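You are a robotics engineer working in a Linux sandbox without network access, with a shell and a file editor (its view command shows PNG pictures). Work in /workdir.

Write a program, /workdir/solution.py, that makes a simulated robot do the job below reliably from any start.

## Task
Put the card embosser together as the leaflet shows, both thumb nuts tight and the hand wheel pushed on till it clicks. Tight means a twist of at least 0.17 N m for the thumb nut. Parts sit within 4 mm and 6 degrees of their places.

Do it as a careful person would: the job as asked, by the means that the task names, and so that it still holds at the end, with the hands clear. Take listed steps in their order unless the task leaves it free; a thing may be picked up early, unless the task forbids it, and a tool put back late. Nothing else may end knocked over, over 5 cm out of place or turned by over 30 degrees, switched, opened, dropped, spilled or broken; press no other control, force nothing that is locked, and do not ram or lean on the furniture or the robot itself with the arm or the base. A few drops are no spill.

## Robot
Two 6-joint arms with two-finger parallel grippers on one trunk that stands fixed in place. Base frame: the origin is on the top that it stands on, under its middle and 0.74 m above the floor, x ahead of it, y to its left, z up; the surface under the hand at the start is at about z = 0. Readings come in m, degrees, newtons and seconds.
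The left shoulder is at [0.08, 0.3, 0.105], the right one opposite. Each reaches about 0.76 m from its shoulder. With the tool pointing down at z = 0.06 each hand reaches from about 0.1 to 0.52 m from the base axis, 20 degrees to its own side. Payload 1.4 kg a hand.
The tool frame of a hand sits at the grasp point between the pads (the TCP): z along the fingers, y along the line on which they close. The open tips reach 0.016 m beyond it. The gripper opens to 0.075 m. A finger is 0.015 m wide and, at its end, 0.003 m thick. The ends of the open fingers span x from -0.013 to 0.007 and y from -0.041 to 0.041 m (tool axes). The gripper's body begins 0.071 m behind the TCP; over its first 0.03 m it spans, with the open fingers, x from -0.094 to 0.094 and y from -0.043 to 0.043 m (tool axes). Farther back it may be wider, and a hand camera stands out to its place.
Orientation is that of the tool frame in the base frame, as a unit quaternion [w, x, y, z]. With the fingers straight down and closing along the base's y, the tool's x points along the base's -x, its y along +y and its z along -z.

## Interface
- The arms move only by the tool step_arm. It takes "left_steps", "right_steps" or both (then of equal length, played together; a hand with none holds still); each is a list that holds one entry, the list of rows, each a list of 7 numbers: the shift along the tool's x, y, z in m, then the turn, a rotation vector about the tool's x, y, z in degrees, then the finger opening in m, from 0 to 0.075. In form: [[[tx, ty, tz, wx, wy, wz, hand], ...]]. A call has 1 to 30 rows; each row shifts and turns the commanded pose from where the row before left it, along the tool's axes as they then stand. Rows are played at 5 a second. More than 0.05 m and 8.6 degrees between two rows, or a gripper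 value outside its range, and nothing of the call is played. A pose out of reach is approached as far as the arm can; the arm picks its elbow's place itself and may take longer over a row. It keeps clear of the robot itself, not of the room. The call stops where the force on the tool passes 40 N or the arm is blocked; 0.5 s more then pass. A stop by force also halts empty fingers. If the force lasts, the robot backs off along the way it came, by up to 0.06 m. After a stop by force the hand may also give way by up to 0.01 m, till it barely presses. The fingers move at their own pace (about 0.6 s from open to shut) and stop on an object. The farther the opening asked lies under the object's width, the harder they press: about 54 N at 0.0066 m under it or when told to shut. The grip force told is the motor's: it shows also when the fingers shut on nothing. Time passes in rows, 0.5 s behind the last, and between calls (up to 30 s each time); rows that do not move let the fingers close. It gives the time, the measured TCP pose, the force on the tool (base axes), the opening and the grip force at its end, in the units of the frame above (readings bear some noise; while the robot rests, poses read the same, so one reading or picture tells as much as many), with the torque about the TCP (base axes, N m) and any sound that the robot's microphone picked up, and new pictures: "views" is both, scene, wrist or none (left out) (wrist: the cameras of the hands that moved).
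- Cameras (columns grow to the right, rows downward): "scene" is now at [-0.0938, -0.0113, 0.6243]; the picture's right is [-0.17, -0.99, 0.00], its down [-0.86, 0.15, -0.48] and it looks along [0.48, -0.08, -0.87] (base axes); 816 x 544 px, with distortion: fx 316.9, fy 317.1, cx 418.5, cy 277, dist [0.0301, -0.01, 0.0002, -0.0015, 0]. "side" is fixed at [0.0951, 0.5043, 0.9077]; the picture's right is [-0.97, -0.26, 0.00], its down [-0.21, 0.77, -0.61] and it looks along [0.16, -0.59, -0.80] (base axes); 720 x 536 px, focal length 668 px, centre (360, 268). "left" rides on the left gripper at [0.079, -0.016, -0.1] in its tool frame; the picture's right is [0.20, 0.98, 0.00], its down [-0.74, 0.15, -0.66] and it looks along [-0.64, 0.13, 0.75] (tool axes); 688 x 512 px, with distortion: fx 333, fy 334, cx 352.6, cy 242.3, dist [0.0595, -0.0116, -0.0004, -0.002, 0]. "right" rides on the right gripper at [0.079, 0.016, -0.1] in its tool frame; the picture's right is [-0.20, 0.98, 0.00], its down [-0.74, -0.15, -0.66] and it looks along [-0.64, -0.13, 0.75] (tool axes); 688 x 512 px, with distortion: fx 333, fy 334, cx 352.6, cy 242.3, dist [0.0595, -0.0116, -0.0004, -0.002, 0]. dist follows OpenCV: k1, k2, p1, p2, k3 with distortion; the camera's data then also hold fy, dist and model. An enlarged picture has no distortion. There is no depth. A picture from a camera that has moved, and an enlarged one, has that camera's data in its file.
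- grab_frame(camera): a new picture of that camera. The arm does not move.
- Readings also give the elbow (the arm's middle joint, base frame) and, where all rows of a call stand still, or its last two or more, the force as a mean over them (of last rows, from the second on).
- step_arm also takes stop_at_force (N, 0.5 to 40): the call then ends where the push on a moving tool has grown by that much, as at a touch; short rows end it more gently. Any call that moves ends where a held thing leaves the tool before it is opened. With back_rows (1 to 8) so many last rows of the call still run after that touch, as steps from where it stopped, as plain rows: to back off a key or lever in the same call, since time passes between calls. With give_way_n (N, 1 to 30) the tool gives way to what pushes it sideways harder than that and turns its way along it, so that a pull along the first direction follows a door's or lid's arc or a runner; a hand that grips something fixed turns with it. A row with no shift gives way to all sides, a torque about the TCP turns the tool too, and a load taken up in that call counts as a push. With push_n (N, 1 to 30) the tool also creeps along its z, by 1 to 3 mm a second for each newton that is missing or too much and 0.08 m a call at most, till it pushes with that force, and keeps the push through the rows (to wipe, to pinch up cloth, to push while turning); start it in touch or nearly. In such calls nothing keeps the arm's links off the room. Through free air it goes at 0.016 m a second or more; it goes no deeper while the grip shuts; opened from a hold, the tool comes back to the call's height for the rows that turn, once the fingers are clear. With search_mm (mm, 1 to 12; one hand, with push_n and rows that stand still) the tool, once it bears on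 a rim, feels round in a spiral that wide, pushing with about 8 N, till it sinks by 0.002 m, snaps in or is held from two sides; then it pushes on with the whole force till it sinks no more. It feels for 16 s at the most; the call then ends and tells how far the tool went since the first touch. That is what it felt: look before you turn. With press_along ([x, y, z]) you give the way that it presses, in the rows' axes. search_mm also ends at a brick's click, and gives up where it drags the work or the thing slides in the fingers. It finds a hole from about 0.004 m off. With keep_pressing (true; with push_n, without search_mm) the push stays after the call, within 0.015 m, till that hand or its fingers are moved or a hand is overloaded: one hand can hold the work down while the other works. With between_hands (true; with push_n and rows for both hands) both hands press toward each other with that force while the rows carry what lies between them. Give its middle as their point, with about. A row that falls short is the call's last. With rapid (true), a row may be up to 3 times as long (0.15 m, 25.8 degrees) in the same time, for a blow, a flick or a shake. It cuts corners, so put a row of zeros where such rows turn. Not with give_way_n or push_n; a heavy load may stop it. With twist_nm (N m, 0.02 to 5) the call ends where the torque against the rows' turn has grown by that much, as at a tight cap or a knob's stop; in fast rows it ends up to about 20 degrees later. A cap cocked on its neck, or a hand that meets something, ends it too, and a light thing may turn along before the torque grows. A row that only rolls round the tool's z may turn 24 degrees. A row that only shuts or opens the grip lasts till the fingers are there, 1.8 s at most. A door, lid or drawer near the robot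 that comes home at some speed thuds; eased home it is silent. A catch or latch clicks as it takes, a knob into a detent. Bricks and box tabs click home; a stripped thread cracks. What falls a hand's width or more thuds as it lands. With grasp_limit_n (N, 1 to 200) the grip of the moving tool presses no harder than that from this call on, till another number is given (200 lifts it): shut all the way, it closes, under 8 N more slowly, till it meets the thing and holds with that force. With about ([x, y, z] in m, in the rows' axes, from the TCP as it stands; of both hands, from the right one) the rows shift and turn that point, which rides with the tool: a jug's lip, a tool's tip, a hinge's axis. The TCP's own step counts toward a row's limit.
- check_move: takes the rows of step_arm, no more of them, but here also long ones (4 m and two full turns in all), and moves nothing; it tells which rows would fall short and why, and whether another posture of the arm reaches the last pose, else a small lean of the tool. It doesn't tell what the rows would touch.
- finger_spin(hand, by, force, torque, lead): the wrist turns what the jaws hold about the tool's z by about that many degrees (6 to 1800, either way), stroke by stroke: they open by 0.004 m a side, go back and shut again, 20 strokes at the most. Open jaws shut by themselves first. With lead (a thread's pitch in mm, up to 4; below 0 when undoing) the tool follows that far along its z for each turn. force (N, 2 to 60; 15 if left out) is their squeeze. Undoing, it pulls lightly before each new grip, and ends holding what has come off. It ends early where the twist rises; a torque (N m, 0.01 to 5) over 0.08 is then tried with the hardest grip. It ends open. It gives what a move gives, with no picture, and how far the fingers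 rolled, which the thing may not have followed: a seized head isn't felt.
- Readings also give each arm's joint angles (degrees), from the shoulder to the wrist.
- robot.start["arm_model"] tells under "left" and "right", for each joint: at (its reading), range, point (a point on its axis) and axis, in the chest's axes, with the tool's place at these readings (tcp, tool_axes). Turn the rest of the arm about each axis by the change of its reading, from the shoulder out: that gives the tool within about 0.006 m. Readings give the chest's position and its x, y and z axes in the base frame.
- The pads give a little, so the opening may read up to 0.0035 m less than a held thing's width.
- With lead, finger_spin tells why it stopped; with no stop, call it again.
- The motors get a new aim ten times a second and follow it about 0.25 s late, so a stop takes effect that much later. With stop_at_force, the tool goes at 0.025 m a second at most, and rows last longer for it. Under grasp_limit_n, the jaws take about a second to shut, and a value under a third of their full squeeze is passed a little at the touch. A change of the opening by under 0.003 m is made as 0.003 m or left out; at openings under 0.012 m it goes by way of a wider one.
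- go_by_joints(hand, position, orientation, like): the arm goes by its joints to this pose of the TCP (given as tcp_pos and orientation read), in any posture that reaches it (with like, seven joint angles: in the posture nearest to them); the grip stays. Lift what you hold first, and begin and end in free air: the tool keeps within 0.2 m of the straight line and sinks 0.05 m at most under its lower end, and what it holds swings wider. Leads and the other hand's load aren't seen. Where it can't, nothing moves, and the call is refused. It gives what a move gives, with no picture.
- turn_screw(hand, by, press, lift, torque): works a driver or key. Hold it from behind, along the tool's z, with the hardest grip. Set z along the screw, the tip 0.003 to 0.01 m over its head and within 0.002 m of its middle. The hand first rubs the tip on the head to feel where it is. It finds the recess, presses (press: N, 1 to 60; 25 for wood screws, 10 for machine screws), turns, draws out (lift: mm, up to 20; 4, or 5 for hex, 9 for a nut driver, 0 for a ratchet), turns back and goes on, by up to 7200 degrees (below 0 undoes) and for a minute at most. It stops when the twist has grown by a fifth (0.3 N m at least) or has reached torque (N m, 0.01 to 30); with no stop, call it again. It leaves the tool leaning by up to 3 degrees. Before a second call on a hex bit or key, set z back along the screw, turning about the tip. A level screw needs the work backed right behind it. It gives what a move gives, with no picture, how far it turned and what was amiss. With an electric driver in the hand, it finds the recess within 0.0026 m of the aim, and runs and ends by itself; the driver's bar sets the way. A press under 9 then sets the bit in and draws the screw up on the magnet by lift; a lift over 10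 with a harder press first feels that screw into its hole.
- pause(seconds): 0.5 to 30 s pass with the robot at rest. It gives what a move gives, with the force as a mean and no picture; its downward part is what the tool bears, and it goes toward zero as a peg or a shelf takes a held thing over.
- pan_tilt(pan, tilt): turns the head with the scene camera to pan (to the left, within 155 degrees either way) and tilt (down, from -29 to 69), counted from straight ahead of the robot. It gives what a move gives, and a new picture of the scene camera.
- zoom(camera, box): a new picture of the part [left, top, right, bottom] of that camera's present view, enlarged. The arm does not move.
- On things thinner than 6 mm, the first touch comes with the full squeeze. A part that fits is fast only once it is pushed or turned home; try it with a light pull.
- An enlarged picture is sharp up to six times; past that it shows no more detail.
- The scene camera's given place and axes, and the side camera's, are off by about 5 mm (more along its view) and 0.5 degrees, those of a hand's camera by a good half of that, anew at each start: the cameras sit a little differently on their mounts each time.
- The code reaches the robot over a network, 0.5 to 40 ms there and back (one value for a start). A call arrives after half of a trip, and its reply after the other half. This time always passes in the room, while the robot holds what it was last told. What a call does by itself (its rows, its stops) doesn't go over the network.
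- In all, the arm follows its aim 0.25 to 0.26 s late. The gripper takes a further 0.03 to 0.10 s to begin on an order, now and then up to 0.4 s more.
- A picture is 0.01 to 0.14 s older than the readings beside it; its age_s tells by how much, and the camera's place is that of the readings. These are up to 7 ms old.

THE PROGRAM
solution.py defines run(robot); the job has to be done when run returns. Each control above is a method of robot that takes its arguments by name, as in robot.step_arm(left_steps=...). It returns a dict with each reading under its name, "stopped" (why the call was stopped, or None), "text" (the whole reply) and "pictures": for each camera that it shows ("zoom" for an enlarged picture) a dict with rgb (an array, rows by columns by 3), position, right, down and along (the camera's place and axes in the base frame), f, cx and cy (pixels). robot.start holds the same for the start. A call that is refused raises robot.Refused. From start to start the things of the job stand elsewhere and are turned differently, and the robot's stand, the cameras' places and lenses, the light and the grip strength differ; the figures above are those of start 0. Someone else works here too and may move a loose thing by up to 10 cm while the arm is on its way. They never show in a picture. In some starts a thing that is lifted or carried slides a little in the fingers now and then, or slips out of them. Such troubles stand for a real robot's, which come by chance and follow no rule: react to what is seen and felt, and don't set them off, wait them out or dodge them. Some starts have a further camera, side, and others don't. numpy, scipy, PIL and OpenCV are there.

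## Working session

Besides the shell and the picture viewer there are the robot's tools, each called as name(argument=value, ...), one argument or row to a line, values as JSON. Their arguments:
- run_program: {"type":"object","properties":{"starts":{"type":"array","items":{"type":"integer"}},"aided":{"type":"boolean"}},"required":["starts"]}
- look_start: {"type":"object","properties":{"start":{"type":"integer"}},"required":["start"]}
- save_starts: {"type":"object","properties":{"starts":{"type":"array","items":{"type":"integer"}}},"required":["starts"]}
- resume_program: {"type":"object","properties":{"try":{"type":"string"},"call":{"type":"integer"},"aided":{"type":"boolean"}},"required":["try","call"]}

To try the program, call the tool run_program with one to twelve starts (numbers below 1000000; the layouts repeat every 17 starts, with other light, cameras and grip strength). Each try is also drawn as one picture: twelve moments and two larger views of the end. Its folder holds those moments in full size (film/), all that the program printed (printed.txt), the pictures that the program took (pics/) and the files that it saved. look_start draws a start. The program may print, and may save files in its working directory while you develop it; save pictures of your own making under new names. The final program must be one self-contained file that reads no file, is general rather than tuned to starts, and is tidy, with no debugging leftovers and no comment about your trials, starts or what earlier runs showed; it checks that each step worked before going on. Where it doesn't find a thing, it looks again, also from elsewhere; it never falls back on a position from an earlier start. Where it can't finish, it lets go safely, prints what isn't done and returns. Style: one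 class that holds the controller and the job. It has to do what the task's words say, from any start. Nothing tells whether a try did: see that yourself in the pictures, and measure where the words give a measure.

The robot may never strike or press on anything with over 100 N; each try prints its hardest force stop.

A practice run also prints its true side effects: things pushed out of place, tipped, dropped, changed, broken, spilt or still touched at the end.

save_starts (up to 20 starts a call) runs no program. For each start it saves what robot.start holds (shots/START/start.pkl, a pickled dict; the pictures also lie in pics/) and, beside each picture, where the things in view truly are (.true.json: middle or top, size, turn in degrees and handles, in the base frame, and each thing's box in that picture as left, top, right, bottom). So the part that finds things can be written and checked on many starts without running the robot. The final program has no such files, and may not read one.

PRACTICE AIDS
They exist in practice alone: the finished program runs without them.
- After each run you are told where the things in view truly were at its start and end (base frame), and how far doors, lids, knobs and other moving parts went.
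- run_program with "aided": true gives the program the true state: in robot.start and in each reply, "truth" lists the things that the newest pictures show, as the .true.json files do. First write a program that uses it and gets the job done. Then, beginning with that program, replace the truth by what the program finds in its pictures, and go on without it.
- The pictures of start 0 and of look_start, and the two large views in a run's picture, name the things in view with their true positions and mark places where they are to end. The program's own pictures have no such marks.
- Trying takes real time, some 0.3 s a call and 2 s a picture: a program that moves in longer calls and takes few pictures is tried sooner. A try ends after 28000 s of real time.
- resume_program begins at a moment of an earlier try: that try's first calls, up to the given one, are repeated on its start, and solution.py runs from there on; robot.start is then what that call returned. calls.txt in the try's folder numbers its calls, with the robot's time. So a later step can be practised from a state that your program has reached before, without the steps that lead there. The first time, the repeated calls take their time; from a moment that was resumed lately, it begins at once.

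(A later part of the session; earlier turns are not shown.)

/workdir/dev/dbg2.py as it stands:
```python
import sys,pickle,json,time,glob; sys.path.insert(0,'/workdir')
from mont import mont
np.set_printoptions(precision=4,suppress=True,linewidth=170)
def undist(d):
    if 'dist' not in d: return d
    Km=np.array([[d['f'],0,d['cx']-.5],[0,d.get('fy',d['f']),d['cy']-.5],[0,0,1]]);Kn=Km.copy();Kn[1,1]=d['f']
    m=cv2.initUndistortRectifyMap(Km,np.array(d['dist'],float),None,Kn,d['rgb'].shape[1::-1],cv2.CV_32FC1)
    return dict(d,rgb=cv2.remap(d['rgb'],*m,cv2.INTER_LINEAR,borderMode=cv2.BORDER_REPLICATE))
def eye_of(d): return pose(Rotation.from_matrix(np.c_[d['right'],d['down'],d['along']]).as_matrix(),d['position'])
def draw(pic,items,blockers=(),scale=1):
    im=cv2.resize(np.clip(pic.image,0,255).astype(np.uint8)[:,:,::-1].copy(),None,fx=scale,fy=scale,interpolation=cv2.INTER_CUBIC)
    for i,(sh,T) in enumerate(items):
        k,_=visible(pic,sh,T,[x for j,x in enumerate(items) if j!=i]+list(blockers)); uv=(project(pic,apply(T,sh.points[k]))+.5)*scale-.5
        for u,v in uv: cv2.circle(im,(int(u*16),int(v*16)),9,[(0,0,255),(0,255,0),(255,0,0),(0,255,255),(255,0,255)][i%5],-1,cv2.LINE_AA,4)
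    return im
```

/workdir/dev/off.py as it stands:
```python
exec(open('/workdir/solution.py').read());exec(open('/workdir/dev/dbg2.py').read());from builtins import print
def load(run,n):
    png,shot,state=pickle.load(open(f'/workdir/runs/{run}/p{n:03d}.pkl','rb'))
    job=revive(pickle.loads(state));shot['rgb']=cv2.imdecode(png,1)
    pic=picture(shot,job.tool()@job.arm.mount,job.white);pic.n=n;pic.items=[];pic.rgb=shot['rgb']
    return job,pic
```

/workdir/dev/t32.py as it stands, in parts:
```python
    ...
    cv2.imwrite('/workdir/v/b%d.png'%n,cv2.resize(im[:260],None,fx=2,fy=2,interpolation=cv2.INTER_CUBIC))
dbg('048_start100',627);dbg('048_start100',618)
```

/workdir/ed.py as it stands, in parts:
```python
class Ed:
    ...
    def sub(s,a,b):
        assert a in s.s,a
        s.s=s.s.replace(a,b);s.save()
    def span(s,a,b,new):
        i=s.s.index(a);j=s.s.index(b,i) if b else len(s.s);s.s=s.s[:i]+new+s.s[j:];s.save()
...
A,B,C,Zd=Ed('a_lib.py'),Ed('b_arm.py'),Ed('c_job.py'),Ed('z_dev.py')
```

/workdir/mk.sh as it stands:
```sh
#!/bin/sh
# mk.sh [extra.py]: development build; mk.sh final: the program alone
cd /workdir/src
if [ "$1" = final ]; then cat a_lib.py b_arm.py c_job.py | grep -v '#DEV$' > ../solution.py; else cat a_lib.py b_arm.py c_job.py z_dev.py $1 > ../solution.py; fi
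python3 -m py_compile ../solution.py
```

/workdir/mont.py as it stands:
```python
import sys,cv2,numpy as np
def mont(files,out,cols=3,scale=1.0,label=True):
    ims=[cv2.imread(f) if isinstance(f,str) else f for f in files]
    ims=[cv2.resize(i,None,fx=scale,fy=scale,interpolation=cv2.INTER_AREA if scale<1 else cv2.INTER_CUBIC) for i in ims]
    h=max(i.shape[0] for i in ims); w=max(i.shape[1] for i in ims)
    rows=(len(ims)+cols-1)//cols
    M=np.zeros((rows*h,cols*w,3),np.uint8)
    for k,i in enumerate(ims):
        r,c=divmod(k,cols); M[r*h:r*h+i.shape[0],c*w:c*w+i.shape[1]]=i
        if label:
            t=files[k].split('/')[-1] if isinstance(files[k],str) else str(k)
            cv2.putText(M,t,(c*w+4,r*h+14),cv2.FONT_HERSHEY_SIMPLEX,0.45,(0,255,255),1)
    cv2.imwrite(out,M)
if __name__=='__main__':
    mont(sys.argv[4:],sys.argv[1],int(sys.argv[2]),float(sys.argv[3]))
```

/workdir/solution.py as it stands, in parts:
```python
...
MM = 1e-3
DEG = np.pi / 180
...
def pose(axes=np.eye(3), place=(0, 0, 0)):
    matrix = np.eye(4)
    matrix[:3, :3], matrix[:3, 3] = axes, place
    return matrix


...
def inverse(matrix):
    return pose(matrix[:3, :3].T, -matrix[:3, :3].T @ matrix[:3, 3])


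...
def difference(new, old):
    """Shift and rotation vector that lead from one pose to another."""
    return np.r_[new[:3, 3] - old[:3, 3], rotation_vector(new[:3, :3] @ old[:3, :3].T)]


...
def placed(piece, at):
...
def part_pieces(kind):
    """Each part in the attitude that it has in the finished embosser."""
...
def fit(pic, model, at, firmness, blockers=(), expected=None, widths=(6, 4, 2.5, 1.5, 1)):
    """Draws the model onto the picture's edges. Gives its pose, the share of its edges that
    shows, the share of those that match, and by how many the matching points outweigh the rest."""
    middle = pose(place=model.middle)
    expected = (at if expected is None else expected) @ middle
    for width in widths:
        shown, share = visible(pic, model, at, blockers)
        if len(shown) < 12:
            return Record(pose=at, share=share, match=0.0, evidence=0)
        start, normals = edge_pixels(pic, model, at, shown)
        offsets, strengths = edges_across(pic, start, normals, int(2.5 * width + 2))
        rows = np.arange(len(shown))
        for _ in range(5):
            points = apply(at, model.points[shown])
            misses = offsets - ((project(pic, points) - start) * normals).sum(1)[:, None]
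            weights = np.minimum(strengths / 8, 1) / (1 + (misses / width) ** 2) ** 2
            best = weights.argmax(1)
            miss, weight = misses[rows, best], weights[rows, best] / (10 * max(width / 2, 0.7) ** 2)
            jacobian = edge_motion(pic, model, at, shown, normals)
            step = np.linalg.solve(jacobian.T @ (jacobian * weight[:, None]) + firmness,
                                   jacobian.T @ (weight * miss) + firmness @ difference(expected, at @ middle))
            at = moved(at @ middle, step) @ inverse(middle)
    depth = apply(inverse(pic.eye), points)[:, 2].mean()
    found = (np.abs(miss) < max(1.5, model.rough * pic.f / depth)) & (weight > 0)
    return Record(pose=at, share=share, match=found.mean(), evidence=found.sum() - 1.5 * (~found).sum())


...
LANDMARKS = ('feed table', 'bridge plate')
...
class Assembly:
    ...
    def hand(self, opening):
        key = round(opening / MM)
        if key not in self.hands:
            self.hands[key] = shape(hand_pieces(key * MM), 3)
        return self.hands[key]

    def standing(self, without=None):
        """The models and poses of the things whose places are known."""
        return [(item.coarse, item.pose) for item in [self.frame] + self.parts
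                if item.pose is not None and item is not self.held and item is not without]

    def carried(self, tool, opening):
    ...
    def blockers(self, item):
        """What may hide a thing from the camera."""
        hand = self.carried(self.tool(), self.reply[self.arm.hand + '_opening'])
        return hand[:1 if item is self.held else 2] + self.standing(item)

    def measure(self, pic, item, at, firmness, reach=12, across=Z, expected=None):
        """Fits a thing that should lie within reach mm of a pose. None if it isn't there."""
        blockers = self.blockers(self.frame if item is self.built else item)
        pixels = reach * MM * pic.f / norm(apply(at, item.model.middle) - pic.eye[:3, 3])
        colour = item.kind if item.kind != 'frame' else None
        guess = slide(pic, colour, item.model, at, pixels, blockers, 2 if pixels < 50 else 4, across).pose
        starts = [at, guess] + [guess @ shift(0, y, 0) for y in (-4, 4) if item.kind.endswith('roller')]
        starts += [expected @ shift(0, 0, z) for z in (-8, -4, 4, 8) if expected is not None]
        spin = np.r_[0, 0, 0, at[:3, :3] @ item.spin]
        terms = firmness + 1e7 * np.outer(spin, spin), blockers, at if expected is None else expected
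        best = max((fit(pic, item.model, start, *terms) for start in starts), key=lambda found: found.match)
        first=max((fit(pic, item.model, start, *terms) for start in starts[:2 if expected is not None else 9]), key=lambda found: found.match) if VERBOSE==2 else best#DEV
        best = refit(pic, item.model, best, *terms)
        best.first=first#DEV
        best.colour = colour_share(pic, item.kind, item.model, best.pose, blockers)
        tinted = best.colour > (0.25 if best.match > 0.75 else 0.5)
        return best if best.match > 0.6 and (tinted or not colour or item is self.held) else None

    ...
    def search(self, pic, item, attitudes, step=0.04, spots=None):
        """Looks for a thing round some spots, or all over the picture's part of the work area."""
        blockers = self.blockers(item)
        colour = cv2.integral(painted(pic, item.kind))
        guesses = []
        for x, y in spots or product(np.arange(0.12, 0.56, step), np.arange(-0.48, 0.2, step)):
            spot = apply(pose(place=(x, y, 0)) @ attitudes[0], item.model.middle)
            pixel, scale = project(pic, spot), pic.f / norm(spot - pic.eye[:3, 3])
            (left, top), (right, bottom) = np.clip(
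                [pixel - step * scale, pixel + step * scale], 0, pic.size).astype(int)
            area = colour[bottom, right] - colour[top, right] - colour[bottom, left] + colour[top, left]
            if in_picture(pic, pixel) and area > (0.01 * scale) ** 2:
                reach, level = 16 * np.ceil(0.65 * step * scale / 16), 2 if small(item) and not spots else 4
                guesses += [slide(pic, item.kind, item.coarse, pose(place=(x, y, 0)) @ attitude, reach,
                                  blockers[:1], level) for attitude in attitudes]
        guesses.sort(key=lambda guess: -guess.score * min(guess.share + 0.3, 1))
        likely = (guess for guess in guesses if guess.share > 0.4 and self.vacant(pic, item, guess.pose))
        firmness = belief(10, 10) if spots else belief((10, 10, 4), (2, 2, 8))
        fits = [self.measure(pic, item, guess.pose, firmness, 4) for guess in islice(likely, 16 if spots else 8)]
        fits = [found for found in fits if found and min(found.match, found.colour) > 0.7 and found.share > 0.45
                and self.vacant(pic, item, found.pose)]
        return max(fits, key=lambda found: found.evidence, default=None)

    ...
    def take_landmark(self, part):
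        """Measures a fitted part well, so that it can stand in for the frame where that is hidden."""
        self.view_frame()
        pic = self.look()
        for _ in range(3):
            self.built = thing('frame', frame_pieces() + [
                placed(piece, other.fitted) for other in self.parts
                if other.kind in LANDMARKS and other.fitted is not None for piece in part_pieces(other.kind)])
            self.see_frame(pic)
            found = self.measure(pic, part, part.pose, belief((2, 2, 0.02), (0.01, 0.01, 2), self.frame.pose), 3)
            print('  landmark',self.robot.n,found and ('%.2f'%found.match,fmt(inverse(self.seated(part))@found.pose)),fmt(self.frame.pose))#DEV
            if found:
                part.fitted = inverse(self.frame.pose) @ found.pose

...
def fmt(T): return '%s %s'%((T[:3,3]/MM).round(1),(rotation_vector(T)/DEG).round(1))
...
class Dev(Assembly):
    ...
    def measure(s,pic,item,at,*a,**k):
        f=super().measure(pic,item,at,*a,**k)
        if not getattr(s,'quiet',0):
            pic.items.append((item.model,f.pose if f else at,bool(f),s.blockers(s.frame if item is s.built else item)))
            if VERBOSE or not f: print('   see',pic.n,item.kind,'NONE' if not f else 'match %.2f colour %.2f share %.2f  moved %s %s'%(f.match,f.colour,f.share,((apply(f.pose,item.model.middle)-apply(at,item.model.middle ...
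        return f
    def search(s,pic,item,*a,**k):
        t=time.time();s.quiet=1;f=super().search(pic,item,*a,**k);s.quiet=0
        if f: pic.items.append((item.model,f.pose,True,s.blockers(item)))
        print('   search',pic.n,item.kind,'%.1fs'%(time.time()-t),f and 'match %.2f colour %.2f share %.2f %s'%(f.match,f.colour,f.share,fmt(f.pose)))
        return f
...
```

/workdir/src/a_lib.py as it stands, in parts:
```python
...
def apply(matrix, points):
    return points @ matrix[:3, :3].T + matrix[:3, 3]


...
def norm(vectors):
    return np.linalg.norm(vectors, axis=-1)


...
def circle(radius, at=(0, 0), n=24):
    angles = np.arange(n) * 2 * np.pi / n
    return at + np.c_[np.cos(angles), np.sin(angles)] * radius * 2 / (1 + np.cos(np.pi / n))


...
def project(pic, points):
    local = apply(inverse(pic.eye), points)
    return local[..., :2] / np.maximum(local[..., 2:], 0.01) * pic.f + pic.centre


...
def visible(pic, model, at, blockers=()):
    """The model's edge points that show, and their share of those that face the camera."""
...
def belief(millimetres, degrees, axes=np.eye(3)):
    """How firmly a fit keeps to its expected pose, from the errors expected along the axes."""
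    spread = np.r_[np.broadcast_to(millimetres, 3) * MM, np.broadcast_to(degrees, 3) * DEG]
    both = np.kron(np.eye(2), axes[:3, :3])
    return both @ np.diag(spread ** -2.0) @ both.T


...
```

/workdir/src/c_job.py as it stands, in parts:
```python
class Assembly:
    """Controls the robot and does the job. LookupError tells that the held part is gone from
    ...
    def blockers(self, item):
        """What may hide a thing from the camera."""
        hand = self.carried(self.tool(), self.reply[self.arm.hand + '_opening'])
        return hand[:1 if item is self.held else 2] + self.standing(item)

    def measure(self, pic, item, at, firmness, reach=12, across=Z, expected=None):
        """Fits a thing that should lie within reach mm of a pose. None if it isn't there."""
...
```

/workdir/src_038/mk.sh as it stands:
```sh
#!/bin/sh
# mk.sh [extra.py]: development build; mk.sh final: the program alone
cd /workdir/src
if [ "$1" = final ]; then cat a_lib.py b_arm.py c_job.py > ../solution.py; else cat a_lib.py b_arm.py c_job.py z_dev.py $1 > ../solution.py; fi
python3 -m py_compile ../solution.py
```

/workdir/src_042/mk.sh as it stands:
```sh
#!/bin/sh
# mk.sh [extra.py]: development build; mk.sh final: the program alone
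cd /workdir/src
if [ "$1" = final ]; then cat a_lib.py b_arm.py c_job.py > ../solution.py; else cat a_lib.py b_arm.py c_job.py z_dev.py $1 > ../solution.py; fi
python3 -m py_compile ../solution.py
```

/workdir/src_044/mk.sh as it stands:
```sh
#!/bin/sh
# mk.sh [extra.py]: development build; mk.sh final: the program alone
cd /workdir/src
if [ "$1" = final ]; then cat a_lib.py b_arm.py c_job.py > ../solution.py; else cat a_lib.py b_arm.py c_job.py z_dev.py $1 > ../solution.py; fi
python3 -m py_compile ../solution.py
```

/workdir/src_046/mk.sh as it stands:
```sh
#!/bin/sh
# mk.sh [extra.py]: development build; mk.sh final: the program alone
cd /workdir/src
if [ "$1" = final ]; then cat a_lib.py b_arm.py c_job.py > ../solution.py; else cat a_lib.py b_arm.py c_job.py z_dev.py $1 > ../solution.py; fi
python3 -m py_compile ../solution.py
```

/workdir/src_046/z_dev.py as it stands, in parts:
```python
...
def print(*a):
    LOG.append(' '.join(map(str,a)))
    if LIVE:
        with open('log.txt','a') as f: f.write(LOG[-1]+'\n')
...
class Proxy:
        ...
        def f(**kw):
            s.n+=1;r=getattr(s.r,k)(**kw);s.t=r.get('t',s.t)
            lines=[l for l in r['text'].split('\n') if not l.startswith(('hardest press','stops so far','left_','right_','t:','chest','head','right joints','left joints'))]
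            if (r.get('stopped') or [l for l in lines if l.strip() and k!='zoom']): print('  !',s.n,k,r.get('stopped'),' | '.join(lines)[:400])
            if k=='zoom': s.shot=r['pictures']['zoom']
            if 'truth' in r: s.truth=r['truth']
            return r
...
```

```bash
cd /workdir; wc -l /tmp/a.txt /tmp/b.txt; cat /tmp/a.txt /tmp/b.txt | sed 's/048_start//; s/  */ /g' | grep fits; cat /tmp/a.txt /tmp/b.txt | sed 's/048_start//; s/  */ /g; s/\[ /[/g' | grep -v fits | awk '{print}' | cut -c1-140 | python3 -c "
import sys,re
import numpy as np
for l in sys.stdin:
    m=re.findall(r'\[([^\]]*)\]',l);d=np.array(m[0].split(),float);a=np.array(m[1].split(),float)
    if np.linalg.norm(d)>1.2 or np.linalg.norm(a)>1.2: print(l.strip())
" | head -120
```

```text
   60 /tmp/a.txt
   82 /tmp/b.txt
  142 total
100 257 fits 118s
101 233 fits 113s
102 216 fits 111s
103 213 fits 99s
104 205 fits 100s
105 210 fits 99s
106 238 fits 108s
107 176 fits 95s
108 241 fits 111s
109 194 fits 94s
110 190 fits 90s
111 293 fits 128s
100 119 frame 0.80->0.88 ev 284->399 share 0.17 [-1.3 0.7 2.4] [0.6 0.3 0.5] site [0.1 1.2 2.9] [0.2 -0.1 0.1]
100 379 frame 0.75->0.78 ev 706->657 share 0.52 [0.1 0.3 -5.1] [1.4 -0.1 0. ] site [-0.3 2.5 -3.8] [1.5 -0.3 0.1]
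100 618 frame 0.70->0.76 ev 184->288 share 0.21 [-3.7 0.8 7.6] [0. 0.1 0.2] site [-0.1 1.1 7.2] [0.5 -0.3 0. ]
100 621 frame 0.76->0.92 ev 257->480 share 0.19 [1.3 0.7 7.6] [0.4 1.2 2.8] site [-1.8 1.7 6.1] [0.8 0.7 -0. ]
100 623 frame 0.72->0.88 ev 241->570 share 0.23 [0.3 -0.1 8.3] [0.2 -0.3 -0.1] site [-0.3 1.5 6.9] [0.7 -0.1 0.1]
100 625 frame 0.83->0.92 ev 330->530 share 0.20 [-0.6 -0. 7.8] [0.2 0.3 -0.2] site [-0.8 2.4 6.6] [0.8 0.2 0.2]
100 627 frame 0.74->0.87 ev 230->403 share 0.19 [-0.8 0.1 7.8] [0.3 0.3 -0.2] site [-0.9 1.7 6.7] [0.8 0.2 -0. ]
100 629 frame 0.76->0.88 ev 273->413 share 0.19 [0.1 -0.1 7.5] [0. -0.2 -0.2] site [-0.3 0.4 7.8] [0.3 -0.2 -0. ]
100 633 frame 0.76->0.90 ev 243->418 share 0.18 [-0.8 0.1 7.8] [0.3 0.5 -0.2] site [-0.9 1.6 6.6] [0.7 0.3 0.1]
100 635 frame 0.75->0.88 ev 240->419 share 0.20 [0.2 -0. 8.2] [0.1 0.4 0.3] site [0.6 1.5 6.7] [0.6 0.1 0.4]
100 637 frame 0.71->0.89 ev 196->365 share 0.18 [0.4 -0.1 8. ] [0.1 -0.4 -0.3] site [-0.3 0.4 7. ] [0.5 -0.2 -0.1]
100 641 frame 0.78->0.88 ev 274->392 share 0.18 [0.4 0. 8. ] [0.1 0.1 0.4] site [0.1 1.6 6.8] [0.6 0.3 0.5]
100 643 frame 0.76->0.86 ev 303->444 share 0.22 [0.6 -0.1 8. ] [0.1 -0.4 -0.2] site [-0.3 0.2 7.3] [0.3 -0.1 0. ]
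101 521 frame 0.82->0.92 ev 240->212 share 0.19 [0. 0.7 -1. ] [-0. -0.1 -0. ] site [0.4 1.2 0.3] [-0.3 -0.1 0.1]
101 542 frame 0.81->0.90 ev 214->204 share 0.20 [-0. 0.9 -1.6] [0. -0.2 -0.1] site [0.1 1.6 -0.7] [0.2 -0.1 -0.2]
101 582 frame 0.80->0.90 ev 276->439 share 0.19 [0.5 0.5 -0.8] [0.3 0.7 1.7] site [0. 1.4 4. ] [0.6 0.1 0.4]
102 125 bearing block 0.89->0.99 ev 69->90 share 0.31 [-1. -0.6 0.5] [0.6 -0.3 -3.4]
102 150 bearing block 0.90->0.94 ev 174->196 share 0.77 [-1.1 0.5 0.7] [-1. -2.4 1.6]
102 304 frame 0.85->0.98 ev 177->274 share 0.10 [0.8 -0.6 -1.3] [-0.9 -0.1 -0.4] site [-1.1 -0.8 -0.9] [-0.9 -0. -0.5]
102 986 frame 0.89->0.93 ev 212->325 share 0.17 [-0.3 0.1 1.7] [0.3 -0.2 0. ] site [-1.7 3.8 0.3] [0.6 0.1 -0.3]
104 96 bearing block 0.81->0.94 ev 54->83 share 0.33 [0.2 -1.1 -0.4] [-0.7 -5.2 -5.2]
104 334 frame 0.82->0.87 ev 189->203 share 0.15 [-0.2 0. -3.2] [-0.7 0.2 0.1] site [-0.9 0.2 -2.1] [-0.8 0. -0.1]
104 528 frame 0.93->1.00 ev 66->23 share 0.01 [-2. -1.3 -2.2] [-0.1 0.2 0.1] site [-2.2 -1.3 -3.4] [-0.1 -0. 0.1]
105 102 bearing block 0.93->0.99 ev 74->92 share 0.32 [-1.6 -0. -2.4] [0.2 -0.3 -1.1]
105 502 frame 0.83->0.94 ev 230->144 share 0.13 [0.1 1. -1. ] [-0.3 -0.1 -0. ] site [0.8 0.1 1.5] [-0.2 -0.2 -0. ]
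106 98 bearing block 0.87->0.99 ev 68->94 share 0.32 [-0.8 -0.7 0. ] [0.8 -3.1 -3.7]
106 247 pressure block 0.80->0.84 ev 84->106 share 0.60 [-1.6 0.6 1.6] [-2. -14.1 1.9]
106 367 frame 0.77->0.81 ev 862->798 share 0.52 [0.1 0.3 -4.8] [1.6 -0. 0. ] site [0.1 2.1 -4.6] [1.2 -0.4 0. ]
107 147 bearing block 0.89->0.97 ev 75->100 share 0.36 [-1. -1. 0.3] [-0.2 -0.3 -5.2]
107 370 frame 0.68->0.75 ev 326->424 share 0.49 [0.1 -0.1 -2.8] [0.2 -0.5 -0. ] site [-0.1 1.2 -2.1] [0.5 -0.2 -0.1]
107 433 frame 0.66->0.74 ev 248->354 share 0.43 [-0. 0.6 -3.5] [-1.1 -0.6 -0. ] site [0.6 -0.2 -2.6] [-0.8 -0.3 -0.3]
107 456 frame 0.70->0.77 ev 402->472 share 0.48 [-0. 0.6 -3.7] [-1.2 -0.6 -0. ] site [0.5 -0.2 -2.6] [-0.6 -0.3 -0.3]
107 621 frame 0.83->0.89 ev 190->160 share 0.14 [-0.8 0.5 -1. ] [-0.9 0. -0.7] site [-0.5 -0.2 2.1] [0. 0.2 -0.4]
107 632 frame 0.83->0.98 ev 174->148 share 0.10 [0.3 -1.2 -5.1] [0.2 -0.1 0.3] site [-0.1 -1.1 -1.7] [-0.1 0.4 0.5]
108 96 bearing block 0.89->0.99 ev 72->112 share 0.38 [-0.9 -0.7 0. ] [0.7 -3.3 -3.9]
108 130 bearing block 0.86->0.95 ev 66->71 share 0.31 [-0.9 -0.8 0.2] [0.7 -0.3 -4.3]
108 262 bridge plate 0.79->0.96 ev 210->406 share 0.90 [0.1 3.5 -0.6] [-0.6 -0.5 -0.1]
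108 265 bridge plate 0.82->0.94 ev 250->386 share 0.90 [0.1 3.4 -0.6] [-0.7 -0.5 -0.1]
108 267 bridge plate 0.76->0.95 ev 183->387 share 0.90 [0.1 3.5 -0.6] [-0.6 -0.6 -0.1]
108 269 bridge plate 0.77->0.96 ev 190->404 share 0.90 [0.1 3.5 -0.6] [-0.6 -0.5 -0.1]
108 271 bridge plate 0.76->0.94 ev 183->376 share 0.90 [0.1 3.4 -0.5] [-0.7 -0.5 -0.2]
108 273 bridge plate 0.76->0.93 ev 181->374 share 0.90 [0.2 3.5 -0.6] [-0.6 -0.5 -0.1]
108 279 bridge plate 0.79->0.96 ev 217->406 share 0.90 [0.1 3.3 -0.5] [-0.7 -0.5 -0.1]
108 283 bridge plate 0.79->0.96 ev 210->397 share 0.90 [0.1 3.2 -0.6] [-0.6 -0.6 -0.1]
108 285 bridge plate 0.76->0.96 ev 184->397 share 0.90 [0.1 3.2 -0.6] [-0.6 -0.6 -0.1]
108 287 bridge plate 0.78->0.95 ev 204->392 share 0.90 [0.1 3.2 -0.6] [-0.6 -0.6 -0.1]
108 289 bridge plate 0.78->0.94 ev 195->384 share 0.90 [0.1 3.2 -0.6] [-0.6 -0.6 -0.1]
108 295 bridge plate 0.79->0.95 ev 217->392 share 0.90 [0.1 3.2 -0.5] [-0.6 -0.6 -0.1]
108 299 bridge plate 0.77->0.95 ev 186->387 share 0.90 [0.1 3.1 -0.6] [-0.6 -0.6 -0.2]
108 301 bridge plate 0.86->0.95 ev 292->392 share 0.90 [0.1 3.1 -0.6] [-0.7 -0.5 -0.1]
108 303 bridge plate 0.78->0.95 ev 195->385 share 0.90 [0.2 3.2 -0.6] [-0.6 -0.6 -0.1]
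108 305 bridge plate 0.84->0.96 ev 262->398 share 0.90 [0.2 3.1 -0.6] [-0.6 -0.5 -0.1]
108 307 bridge plate 0.76->0.95 ev 181->388 share 0.90 [0.1 3.2 -0.6] [-0.6 -0.7 -0.1]
108 313 bridge plate 0.84->0.95 ev 264->391 share 0.90 [0.1 3. -0.5] [-0.6 -0.6 -0.1]
108 317 bridge plate 0.77->0.95 ev 185->391 share 0.90 [0.1 3. -0.6] [-0.6 -0.5 -0.1]
108 319 bridge plate 0.76->0.94 ev 180->384 share 0.90 [0.1 2.9 -0.5] [-0.6 -0.6 -0.1]
108 321 bridge plate 0.78->0.95 ev 205->391 share 0.90 [0.1 2.8 -0.5] [-0.6 -0.5 -0.1]
108 323 bridge plate 0.78->0.96 ev 202->396 share 0.90 [0.1 2.9 -0.5] [-0.6 -0.5 -0.1]
108 325 bridge plate 0.76->0.92 ev 176->357 share 0.90 [0.1 2.8 -0.4] [-0.7 -0.6 -0.2]
108 331 bridge plate 0.84->0.95 ev 272->394 share 0.90 [0.1 2.7 -0.5] [-0.6 -0.6 -0.1]
108 335 bridge plate 0.82->0.94 ev 248->380 share 0.90 [0.1 2.5 -0.4] [-0.6 -0.5 -0.1]
108 341 bridge plate 0.74->0.93 ev 152->365 share 0.90 [0.1 2.5 -0.5] [-0.6 -0.5 -0.1]
108 345 bridge plate 0.79->0.98 ev 208->430 share 0.90 [0.3 2.5 -0.6] [-0.6 -0.6 -0.1]
108 568 frame 0.96->1.00 ev 68->93 share 0.03 [4.5 0.4 5.9] [-0. -0.1 0.1] site [4.3 1. 5. ] [0. -0. -0.]
108 576 frame 0.95->1.00 ev 32->58 share 0.02 [3.6 0.5 4. ] [-0.1 -0. -0.1] site [3. 0.8 3.3] [-0. -0. -0.2]
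108 719 frame 0.74->0.94 ev 170->394 share 0.16 [-1.4 0.1 1.2] [0.1 -0.3 -0.5] site [-1.6 0.6 3.5] [0.8 -0.3 -0.3]
109 462 frame 0.84->0.92 ev 38->30 share 0.01 [-4.1 0.4 -4.5] [-0.1 0.1 0. ] site [-3.4 -0. -3.9] [-0.2 -0.1 0.2]
109 481 frame 0.91->0.95 ev 73->32 share 0.01 [-3.9 -0.1 -4.8] [-0.3 -0. 0.3] site [-3.1 -0. -4.1] [-0.2 -0.1 0.2]
109 487 frame 0.94->1.00 ev 66->104 share 0.03 [0.4 -0.4 1.1] [-0.3 -0.2 0.2] site [1.2 -0.2 1.9] [-0.1 -0.1 0.1]
110 125 bearing block 0.91->0.99 ev 80->98 share 0.33 [-0.7 -0.7 -0.1] [1.9 -0.2 -3.4]
111 98 bearing block 0.90->0.98 ev 76->92 share 0.32 [-0.8 -0.7 0.1] [0.7 0. -3.8]
111 125 bearing block 0.95->0.99 ev 194->218 share 0.75 [-0. -0. -0.] [-0.1 -2.3 -0.1]
111 296 frame 0.81->0.87 ev 146->316 share 0.16 [0.3 -1.3 1.7] [-0.3 -0.4 0.1] site [0.4 -0.5 -0.2] [0. 0.1 -0.2]
111 498 frame 0.96->1.00 ev 50->69 share 0.02 [-1. -0.5 -5. ] [-0.8 0.1 -0.2] site [-0.2 -1.5 -3.7] [-0.6 0.1 -0.4]
111 501 frame 0.89->0.92 ev 105->112 share 0.04 [0.1 -0.3 1.5] [-0.2 0. 0.2] site [1.9 -0.8 2. ] [0. 0. 0.1]
```

```bash
cd /workdir/dev; cat > t33.py <<'EOF'
import sys
from off import *
import off;off.VERBOSE=2
def dbg(run,n):
    job,pic=load(run,n)
    it=job.built;f=Assembly.measure(job,pic,it,job.frame.pose,belief(3,.7),10,pic.eye[:3,2],job.site);blockers=job.blockers(job.frame)
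    model=it.model
    im=pic.rgb[:,:,::-1].copy()
    for T,c in((f.first.pose,(0,0,255)),(f.pose,(0,255,0))):
        k,_=visible(pic,model,T,blockers)
        for u,v in project(pic,apply(T,model.points[k])): cv2.circle(im,(int(u*16),int(v*16)),7,c,-1,cv2.LINE_AA,4)
    cv2.imwrite('/workdir/v/b%d.png'%n,im)
for a in sys.argv[1:]:
    r,n=a.split(':');dbg('048_start'+r,int(n))
EOF
python3 t33.py 107:433 107:370 106:367 107:632; cd ..; python3 mont.py v/a.png 2 1 v/b433.png v/b370.png v/b367.png v/b632.png
```

```text
(no output)
```

View /workdir/v/a.png

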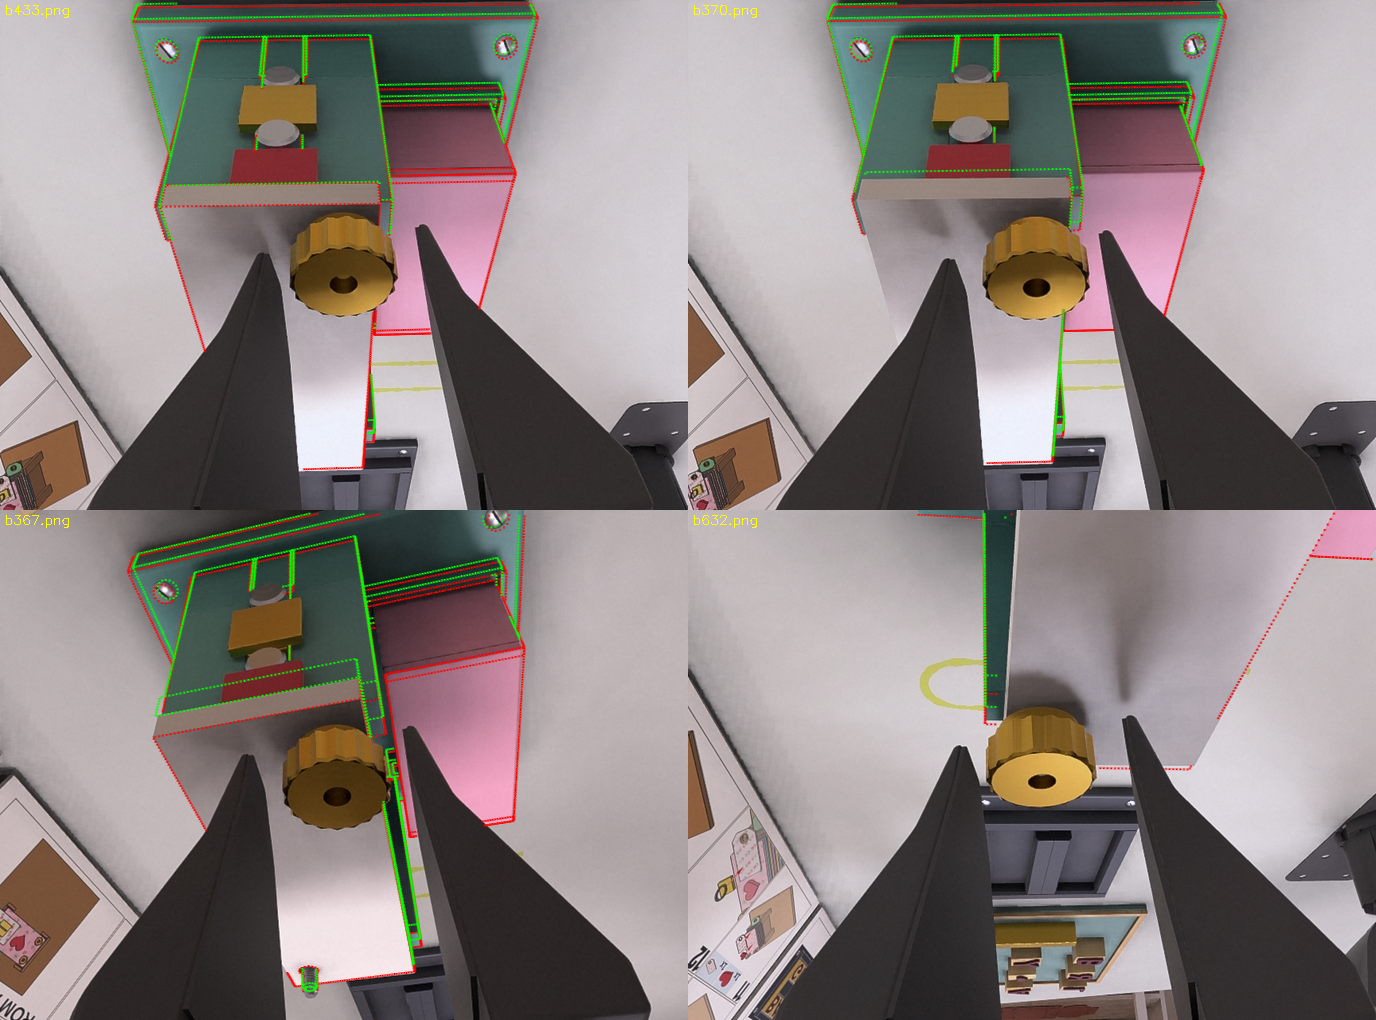

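```bash
cd /workdir; cp solution.py /tmp/sol_prev.py; cat > /tmp/e.py <<'EOF'
from ed import *
C.sub('''    def standing(self, without=None):
        """The models and poses of the things whose places are known."""
        return [(item.coarse, item.pose) for item in [self.frame] + self.parts
                if item.pose is not None and item is not self.held and item is not without]
''','''    def standing(self, *without):
        """The models and poses of the things whose places are known."""
        return [(item.coarse, item.pose) for item in [self.frame] + self.parts
                if item.pose is not None and all(item is not other for other in (self.held, *without))]

    def landmarks(self):
        return [part for part in self.parts if part.kind in LANDMARKS and part.fitted is not None]
''')
C.sub('''        return hand[:1 if item is self.held else 2] + self.standing(item)
''','''        own = [self.frame, *self.landmarks()] if item is self.built else [item]
        return hand[:1 if item is self.held else 2] + self.standing(*own)
''')
C.sub("blockers = self.blockers(self.frame if item is self.built else item)","blockers = self.blockers(item)")
C.sub('''                placed(piece, other.fitted) for other in self.parts
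                if other.kind in LANDMARKS and other.fitted is not None for piece in part_pieces(other.kind)])''','''                placed(piece, other.fitted) for other in self.landmarks() for piece in part_pieces(other.kind)])''')
C.sub("for start in starts), key=lambda found: found.match)","for start in starts), key=lambda found: found.evidence)")
C.span("        first=max(","        best = refit","")
C.sub("        best.first=first#DEV\n","")
A.sub('''    return Record(pose=at, share=share, match=found.mean(), evidence=found.sum() - 1.5 * (~found).sum())
''','''    off = difference(expected, at @ middle)
    return Record(pose=at, share=share, match=found.mean(),
                  evidence=found.sum() - 1.5 * (~found).sum() - min(5 * off @ firmness @ off, 0.3 * len(found)))
''')
Zd.sub("s.blockers(s.frame if item is s.built else item)","s.blockers(item)")
EOF
python3 /tmp/e.py; ./mk.sh; cd dev; cat > t31.py <<'EOF'
import sys,glob,time
from off import *
OLD={'__name__':'old'};exec(open('/workdir/runs/048_start100/solution.py').read(),OLD)
for run in sys.argv[1].split(','):
  run='048_start'+run
  ns=list(map(int,sys.argv[2:])) or [int(p[-7:-4]) for p in sorted(glob.glob(f'/workdir/runs/{run}/p[0-9][0-9][0-9].pkl'))]
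  for n in ns:
    job,pic=load(run,n)
    if job.site is None or n<20: continue
    old=OLD['revive'](pickle.loads(pickle.load(open(f'/workdir/runs/{run}/p{n:03d}.pkl','rb'))[2]))
    res=[]
    if job.held is not None:
        part,tool=job.held,job.tool()
        firm=belief((5, 1.5, 5), (3, 10, 3), tool) if part.gauged is None else belief((3,3,.02),.2,pic.eye)
        a=(tool@part.grip,firm,10,pic.eye[:3,2])
        res.append((part,Assembly.measure(job,pic,part,*a),OLD['Assembly'].measure(old,pic,old.held,*a)))
    if norm((job.tool()-job.site)[:2,3])<0.13:
        a=(job.frame.pose,belief(3,.7),10,pic.eye[:3,2],job.site)
        res.append((job.built,Assembly.measure(job,pic,job.built,*a),OLD['Assembly'].measure(old,pic,old.built,*a)))
    for it,f,g in res:
        if bool(f)!=bool(g): print(run[9:],n,it.kind,'new' if f else 'old','only','%.2f'%(f or g).match)
        if f and g:
            at=pose(place=it.model.middle) if it is not job.built else inverse(g.pose)@job.tool()
            d=difference(f.pose@at,g.pose@at)
            if norm(d[:3])>1.5*MM or norm(d[3:])>3*DEG or sys.argv[2:]:
                print(run[9:],n,it.kind,job.held.kind if job.held and it is job.built else '','%.2f->%.2f ev %.0f->%.0f sh %.2f->%.2f'%(g.match,f.match,g.evidence,f.evidence,g.share,f.share),(d[:3]/MM).round(1),(d[3:]/DEG).round(1),('site '+fmt(inverse(job.site)@f.pose)) if it is job.built else '',flush=True)
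EOF
(python3 t31.py 101,104,107 > /tmp/a.txt &  python3 t31.py 106,109,111 > /tmp/b.txt; wait); cat /tmp/a.txt /tmp/b.txt | sed 's/  */ /g; s/\[ /[/g' | cut -c1-160 | head -120; wc -l /tmp/a.txt /tmp/b.txt
```

```text
101 500 frame 0.91->0.80 ev 194->216 sh 0.18->0.31 [-0.1 -1.6 1.4] [0.3 0. 0. ] site [-0. 0.6 0.8] [0.1 0.1 0. ]
101 582 frame hand wheel 0.80->0.90 ev 276->428 sh 0.18->0.19 [-3.1 0.9 -0.4] [0.3 0.7 1.7] site [0. 1.4 4. ] [0.6 0.1 0.4]
104 96 bearing block 0.81->0.94 ev 54->69 sh 0.34->0.33 [0.2 -1.1 -0.4] [-0.7 -5.2 -5.2] 
104 289 frame 0.86->0.81 ev 456->532 sh 0.23->0.33 [-0.2 -0.2 -1.5] [0.4 -0.1 -0.1] site [0.1 1.2 -1.9] [0.3 0.1 -0.2]
104 327 frame thumb nut 0.92->0.83 ev 427->549 sh 0.27->0.49 [0. -0.3 1.9] [0.4 0.1 -0.2] site [-1. 1.4 1.2] [0.2 0.4 -0.2]
104 330 frame thumb nut 0.86->0.83 ev 283->527 sh 0.24->0.49 [0.2 0.9 2.7] [0.4 0.1 0.2] site [-1.9 2.2 1.3] [0.4 0.3 0. ]
104 336 frame thumb nut 0.91->0.84 ev 478->559 sh 0.32->0.49 [0.2 -0.3 2.7] [0.6 0.1 0.1] site [-1.5 1.4 1.1] [0.1 0.4 -0.1]
104 505 frame 0.94->0.96 ev 109->81 sh 0.04->0.04 [0. 1.6 -0.9] [0.1 -0. 0. ] site [-3.9 2.9 -1.1] [-0.2 0.1 1.3]
104 527 frame thumb nut 0.91->0.92 ev 335->475 sh 0.19->0.27 [-0.7 -0.6 1.3] [0.1 -0.2 0.1] site [-0.1 0.3 -1. ] [0.2 -0.3 -0. ]
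107 100 bearing block 0.90->0.86 ev 44->63 sh 0.23->0.33 [0.4 -2.8 -0.2] [0.1 2.9 2.2] 
107 147 bearing block 0.89->0.97 ev 75->90 sh 0.35->0.36 [-1. -1. 0.3] [-0.2 -0.3 -5.2] 
107 302 frame 0.77->0.78 ev 280->468 sh 0.21->0.35 [-0. -2.3 0.1] [0.7 -0.1 0.1] site [-1.3 0.7 0.3] [1.2 0.1 0. ]
107 556 frame 0.70->0.69 ev 83->84 sh 0.22->0.29 [-1.9 3. -1.3] [0.2 -1. 0.8] site [1. 2.2 1.8] [0.5 -0.8 0.7]
107 577 frame 0.75->0.71 ev 116->93 sh 0.19->0.27 [0. -3.4 2.2] [0.8 -0. -0.9] site [-0.2 -0.7 2.8] [0.9 -0. -0.8]
107 598 frame 0.71->0.71 ev 116->103 sh 0.28->0.28 [-1.9 2.9 -1.3] [-0.4 -1. 0.4] site [1.9 2. 1.9] [0.5 -0.9 0.7]
107 632 frame 0.83->0.67 ev 174->68 sh 0.19->0.28 [-0.9 -1.6 -0.1] [0.8 -0.5 -1. ] site [-1.1 0.2 2.4] [0.5 -0. -0.8]
106 98 bearing block 0.87->0.99 ev 68->84 sh 0.33->0.32 [-0.8 -0.7 0. ] [0.8 -3.1 -3.7] 
106 247 pressure block 0.80->0.84 ev 84->90 sh 0.58->0.60 [-1.6 0.6 1.6] [-2. -14.1 1.9] 
106 303 frame thumb nut 0.88->0.81 ev 261->189 sh 0.15->0.16 [-2.1 0.9 -4.9] [0.4 0.2 -0.2] site [0.9 1.2 -2.8] [-0.1 -0.7 0.1]
106 498 frame 0.96->0.86 ev 106->248 sh 0.09->0.30 [-0.3 -1.8 2.1] [0.2 -0.1 -0.1] site [1. 0.5 0.9] [-0.1 -0.6 -0.1]
109 261 frame 0.84->0.75 ev 212->255 sh 0.12->0.26 [-0.4 -3.3 -2.3] [1.4 0.2 -0.3] site [-0.7 2.7 -2.5] [1.7 -0.2 -0.2]
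109 292 frame thumb nut 1.00->0.98 ev 230->244 sh 0.08->0.09 [-0.9 0.5 1.2] [-0.3 0.2 0.1] site [-2.6 -0.3 0.1] [-0.6 0.3 0.1]
111 98 bearing block 0.90->0.98 ev 76->83 sh 0.34->0.32 [-0.8 -0.7 0.1] [0.7 0. -3.8] 
111 296 frame 0.81->0.78 ev 146->313 sh 0.09->0.24 [-0.9 0.7 -2.2] [0.2 -0.5 -0.2] site [0.2 2.3 -4.2] [0.5 -0. -0.5]
111 329 frame thumb nut 1.00->0.97 ev 230->214 sh 0.08->0.08 [-1.2 0.4 1.6] [-0.1 0.6 -0.4] site [-1.1 -0.4 1.1] [-0.2 -0.1 -0.5]
111 335 frame thumb nut 1.00->0.97 ev 236->216 sh 0.08->0.08 [-1.1 0.2 1.2] [0.1 0.4 -0.3] site [-0.4 -1. 1. ] [-0.1 -0.1 -0.5]
111 554 frame thumb nut 0.96->0.96 ev 126->124 sh 0.04->0.04 [1.7 -0. -1.3] [-0.3 0.1 -0.4] site [1.4 -0.4 0.2] [-0.3 0. -0.5]
  16 /tmp/a.txt
  11 /tmp/b.txt
  27 total
```

```bash
cd /workdir/dev; cat > t33.py <<'EOF'
import sys
from off import *
def dbg(run,n):
    job,pic=load(run,n)
    it=job.built;f=Assembly.measure(job,pic,it,job.frame.pose,belief(3,.7),10,pic.eye[:3,2],job.site);blockers=job.blockers(it)
    model=it.model
    im=pic.rgb[:,:,::-1].copy()
    for T,c in((f.pose,(0,255,0)),):
        k,_=visible(pic,model,T,blockers)
        for u,v in project(pic,apply(T,model.points[k])): cv2.circle(im,(int(u*16),int(v*16)),7,c,-1,cv2.LINE_AA,4)
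    cv2.imwrite('/workdir/v/b%d.png'%n,im)
for a in sys.argv[1:]:
    r,n=a.split(':');dbg('048_start'+r,int(n))
EOF
python3 t33.py 107:556 106:303 109:261 104:330; cd ..; python3 mont.py v/a.png 2 1 v/b556.png v/b303.png v/b261.png v/b330.png
```

```text
(no output)
```

View /workdir/v/a.png

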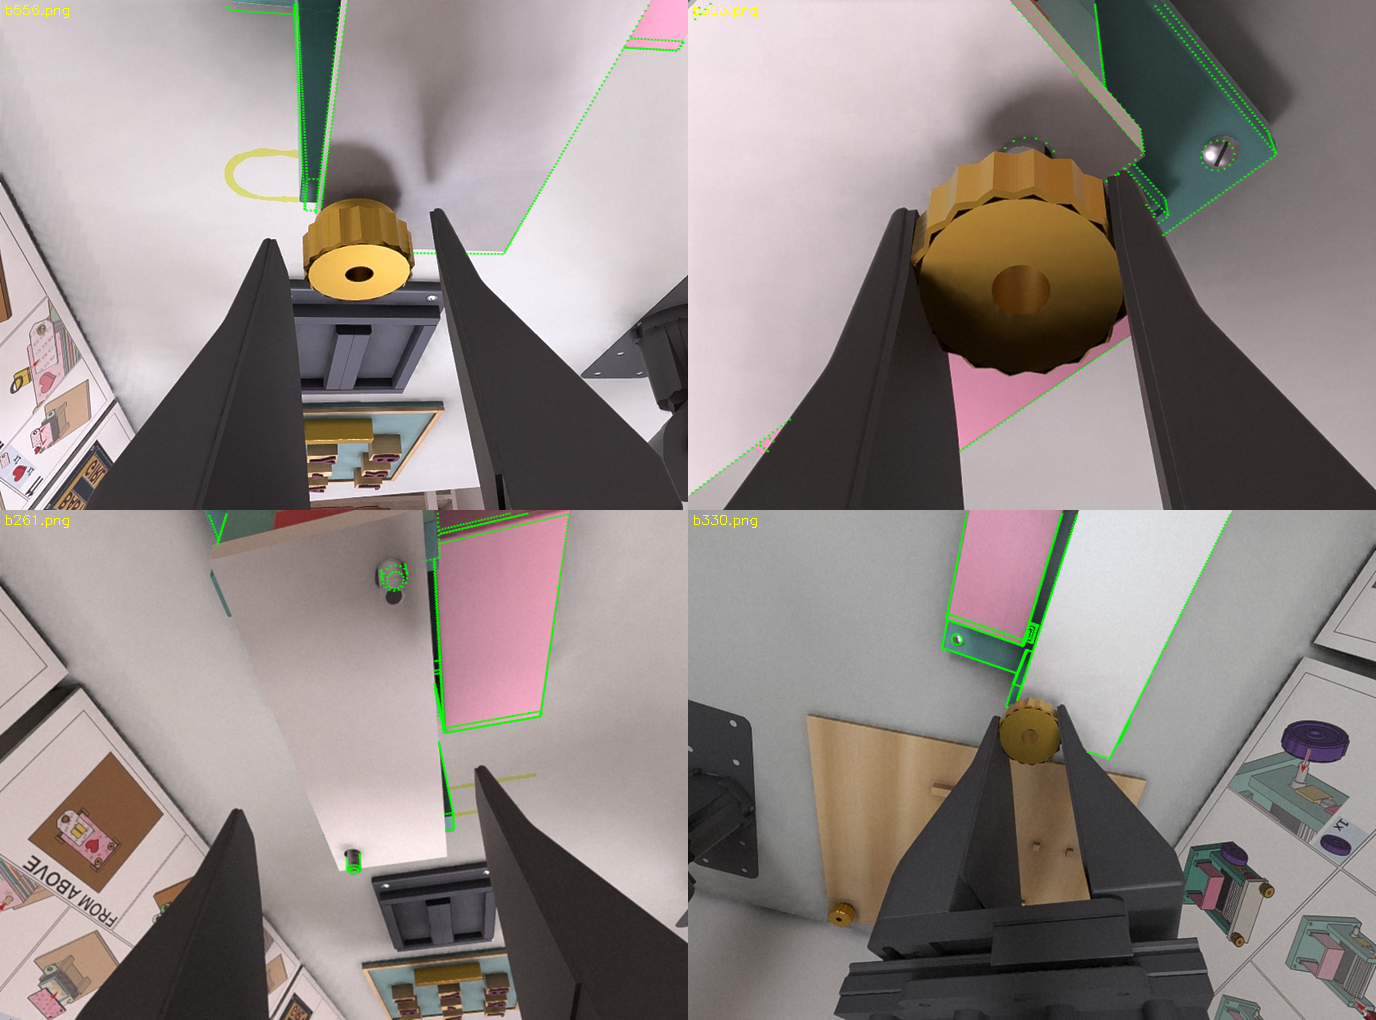

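```bash
cd /workdir; for s in 101 104 107; do grep "search.*hand wheel" runs/048_start$s/log.txt | cut -c1-150; done; python3 mont.py v/a.png 3 0.62 runs/048_start101/o568.jpg runs/048_start104/o658.jpg runs/048_start107/o637.jpg runs/048_start104/o660.jpg runs/048_start104/o662.jpg runs/048_start103/o618.jpg; ls runs/048_start104/o6[56]*
```

```text
   search 17 hand wheel 1.6s None
   search 19 hand wheel 0.8s match 0.78 colour 1.00 share 0.79 [ 340.1 -416.5   31. ] [-0.4  0.   0.2]
   search 568 hand wheel 1.4s match 0.88 colour 1.00 share 1.00 [ 340.9 -421.7   31.7] [ 0.7 -0.   7.6]
   search 642 hand wheel 1.5s match 0.95 colour 1.00 share 1.00 [ 336.1 -424.    33. ] [-1.9 25.   4.6]
   search 645 hand wheel 1.1s None
   search 647 hand wheel 2.6s match 0.85 colour 1.00 share 0.74 [ 335.7 -421.7   30.2] [  38.4    0.2 -173.4]
   search 648 hand wheel 1.2s match 0.90 colour 1.00 share 0.77 [ 335.7 -420.4   32.5] [-1.2 25.   1.1]
   search 650 hand wheel 1.3s match 0.95 colour 1.00 share 1.00 [ 334.6 -422.5   32.3] [-0.7 -0.   2.7]
   search 17 hand wheel 0.4s None
   search 19 hand wheel 0.8s match 0.83 colour 1.00 share 0.78 [ 303.2 -377.3   31.2] [0.2 0.  6.8]
   search 658 hand wheel 1.1s match 0.84 colour 0.93 share 1.00 [ 303.  -385.4   32.4] [  35.2    8.2 -160.6]
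   search 663 hand wheel 1.2s match 0.94 colour 1.00 share 1.00 [ 304.  -384.3   32.5] [-3.2 24.9 14.1]
   search 668 hand wheel 1.2s None
   search 670 hand wheel 2.2s match 0.89 colour 1.00 share 0.67 [ 303.6 -384.1   30.8] [   0.    -0.1 -165.2]
   search 671 hand wheel 1.3s match 0.96 colour 1.00 share 0.70 [ 303.3 -382.5   33.7] [-0.1  0.  12.9]
   search 692 hand wheel 1.2s match 0.86 colour 0.98 share 1.00 [204.9 -50.7  27.9] [  32.4    9.  -146.3]
   search 694 hand wheel 1.2s match 0.94 colour 1.00 share 1.00 [205.3 -50.9  26.6] [ 0.3  0.1 30.6]
   search 17 hand wheel 0.9s None
   search 19 hand wheel 3.4s match 0.82 colour 1.00 share 0.83 [ 290.1 -370.2   30.7] [-0.5  0.1 -1.2]
   search 637 hand wheel 1.3s match 0.74 colour 1.00 share 1.00 [ 292.7 -371.7   29.9] [  -0.6    4.2 -170.8]
   search 658 hand wheel 1.1s match 0.86 colour 1.00 share 1.00 [188.5 -53.3  27.3] [  38.8    0.9 -175.2]
   search 660 hand wheel 1.1s match 0.93 colour 1.00 share 1.00 [186.6 -56.8  24.5] [  -0.    -0.  -179.1]
   search 678 hand wheel 1.2s match 0.92 colour 1.00 share 1.00 [174.3 -59.2  27.1] [-0.3 -0.1 30.3]
   search 681 hand wheel 1.3s match 0.96 colour 1.00 share 1.00 [176.4 -58.5  26.9] [ 0.8  0.2 30.2]
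runs/048_start104/o653.jpg
runs/048_start104/o656.jpg
runs/048_start104/o658.jpg
runs/048_start104/o660.jpg
runs/048_start104/o663.jpg
runs/048_start104/o668.jpg[ WARN:0@0.032] global loadsave.cpp:275 findDecoder imread_('runs/048_start104/o662.jpg'): can't open/read file: check file path/integrity
Traceback (most recent call last):
  File "/workdir/mont.py", line 15, in <module>
    mont(sys.argv[4:],sys.argv[1],int(sys.argv[2]),float(sys.argv[3]))
    ~~~~^^^^^^^^^^^^^^^^^^^^^^^^^^^^^^^^^^^^^^^^^^^^^^^^^^^^^^^^^^^^^^
  File "/workdir/mont.py", line 4, in mont
    ims=[cv2.resize(i,None,fx=scale,fy=scale,interpolation=cv2.INTER_AREA if scale<1 else cv2.INTER_CUBIC) for i in ims]
         ~~~~~~~~~~^^^^^^^^^^^^^^^^^^^^^^^^^^^^^^^^^^^^^^^^^^^^^^^^^^^^^^^^^^^^^^^^^^^^^^^^^^^^^^^^^^^^^^^
cv2.error: OpenCV(4.12.0) /io/opencv/modules/imgproc/src/resize.cpp:4208: error: (-215:Assertion failed) !ssize.empty() in function 'resize'
```

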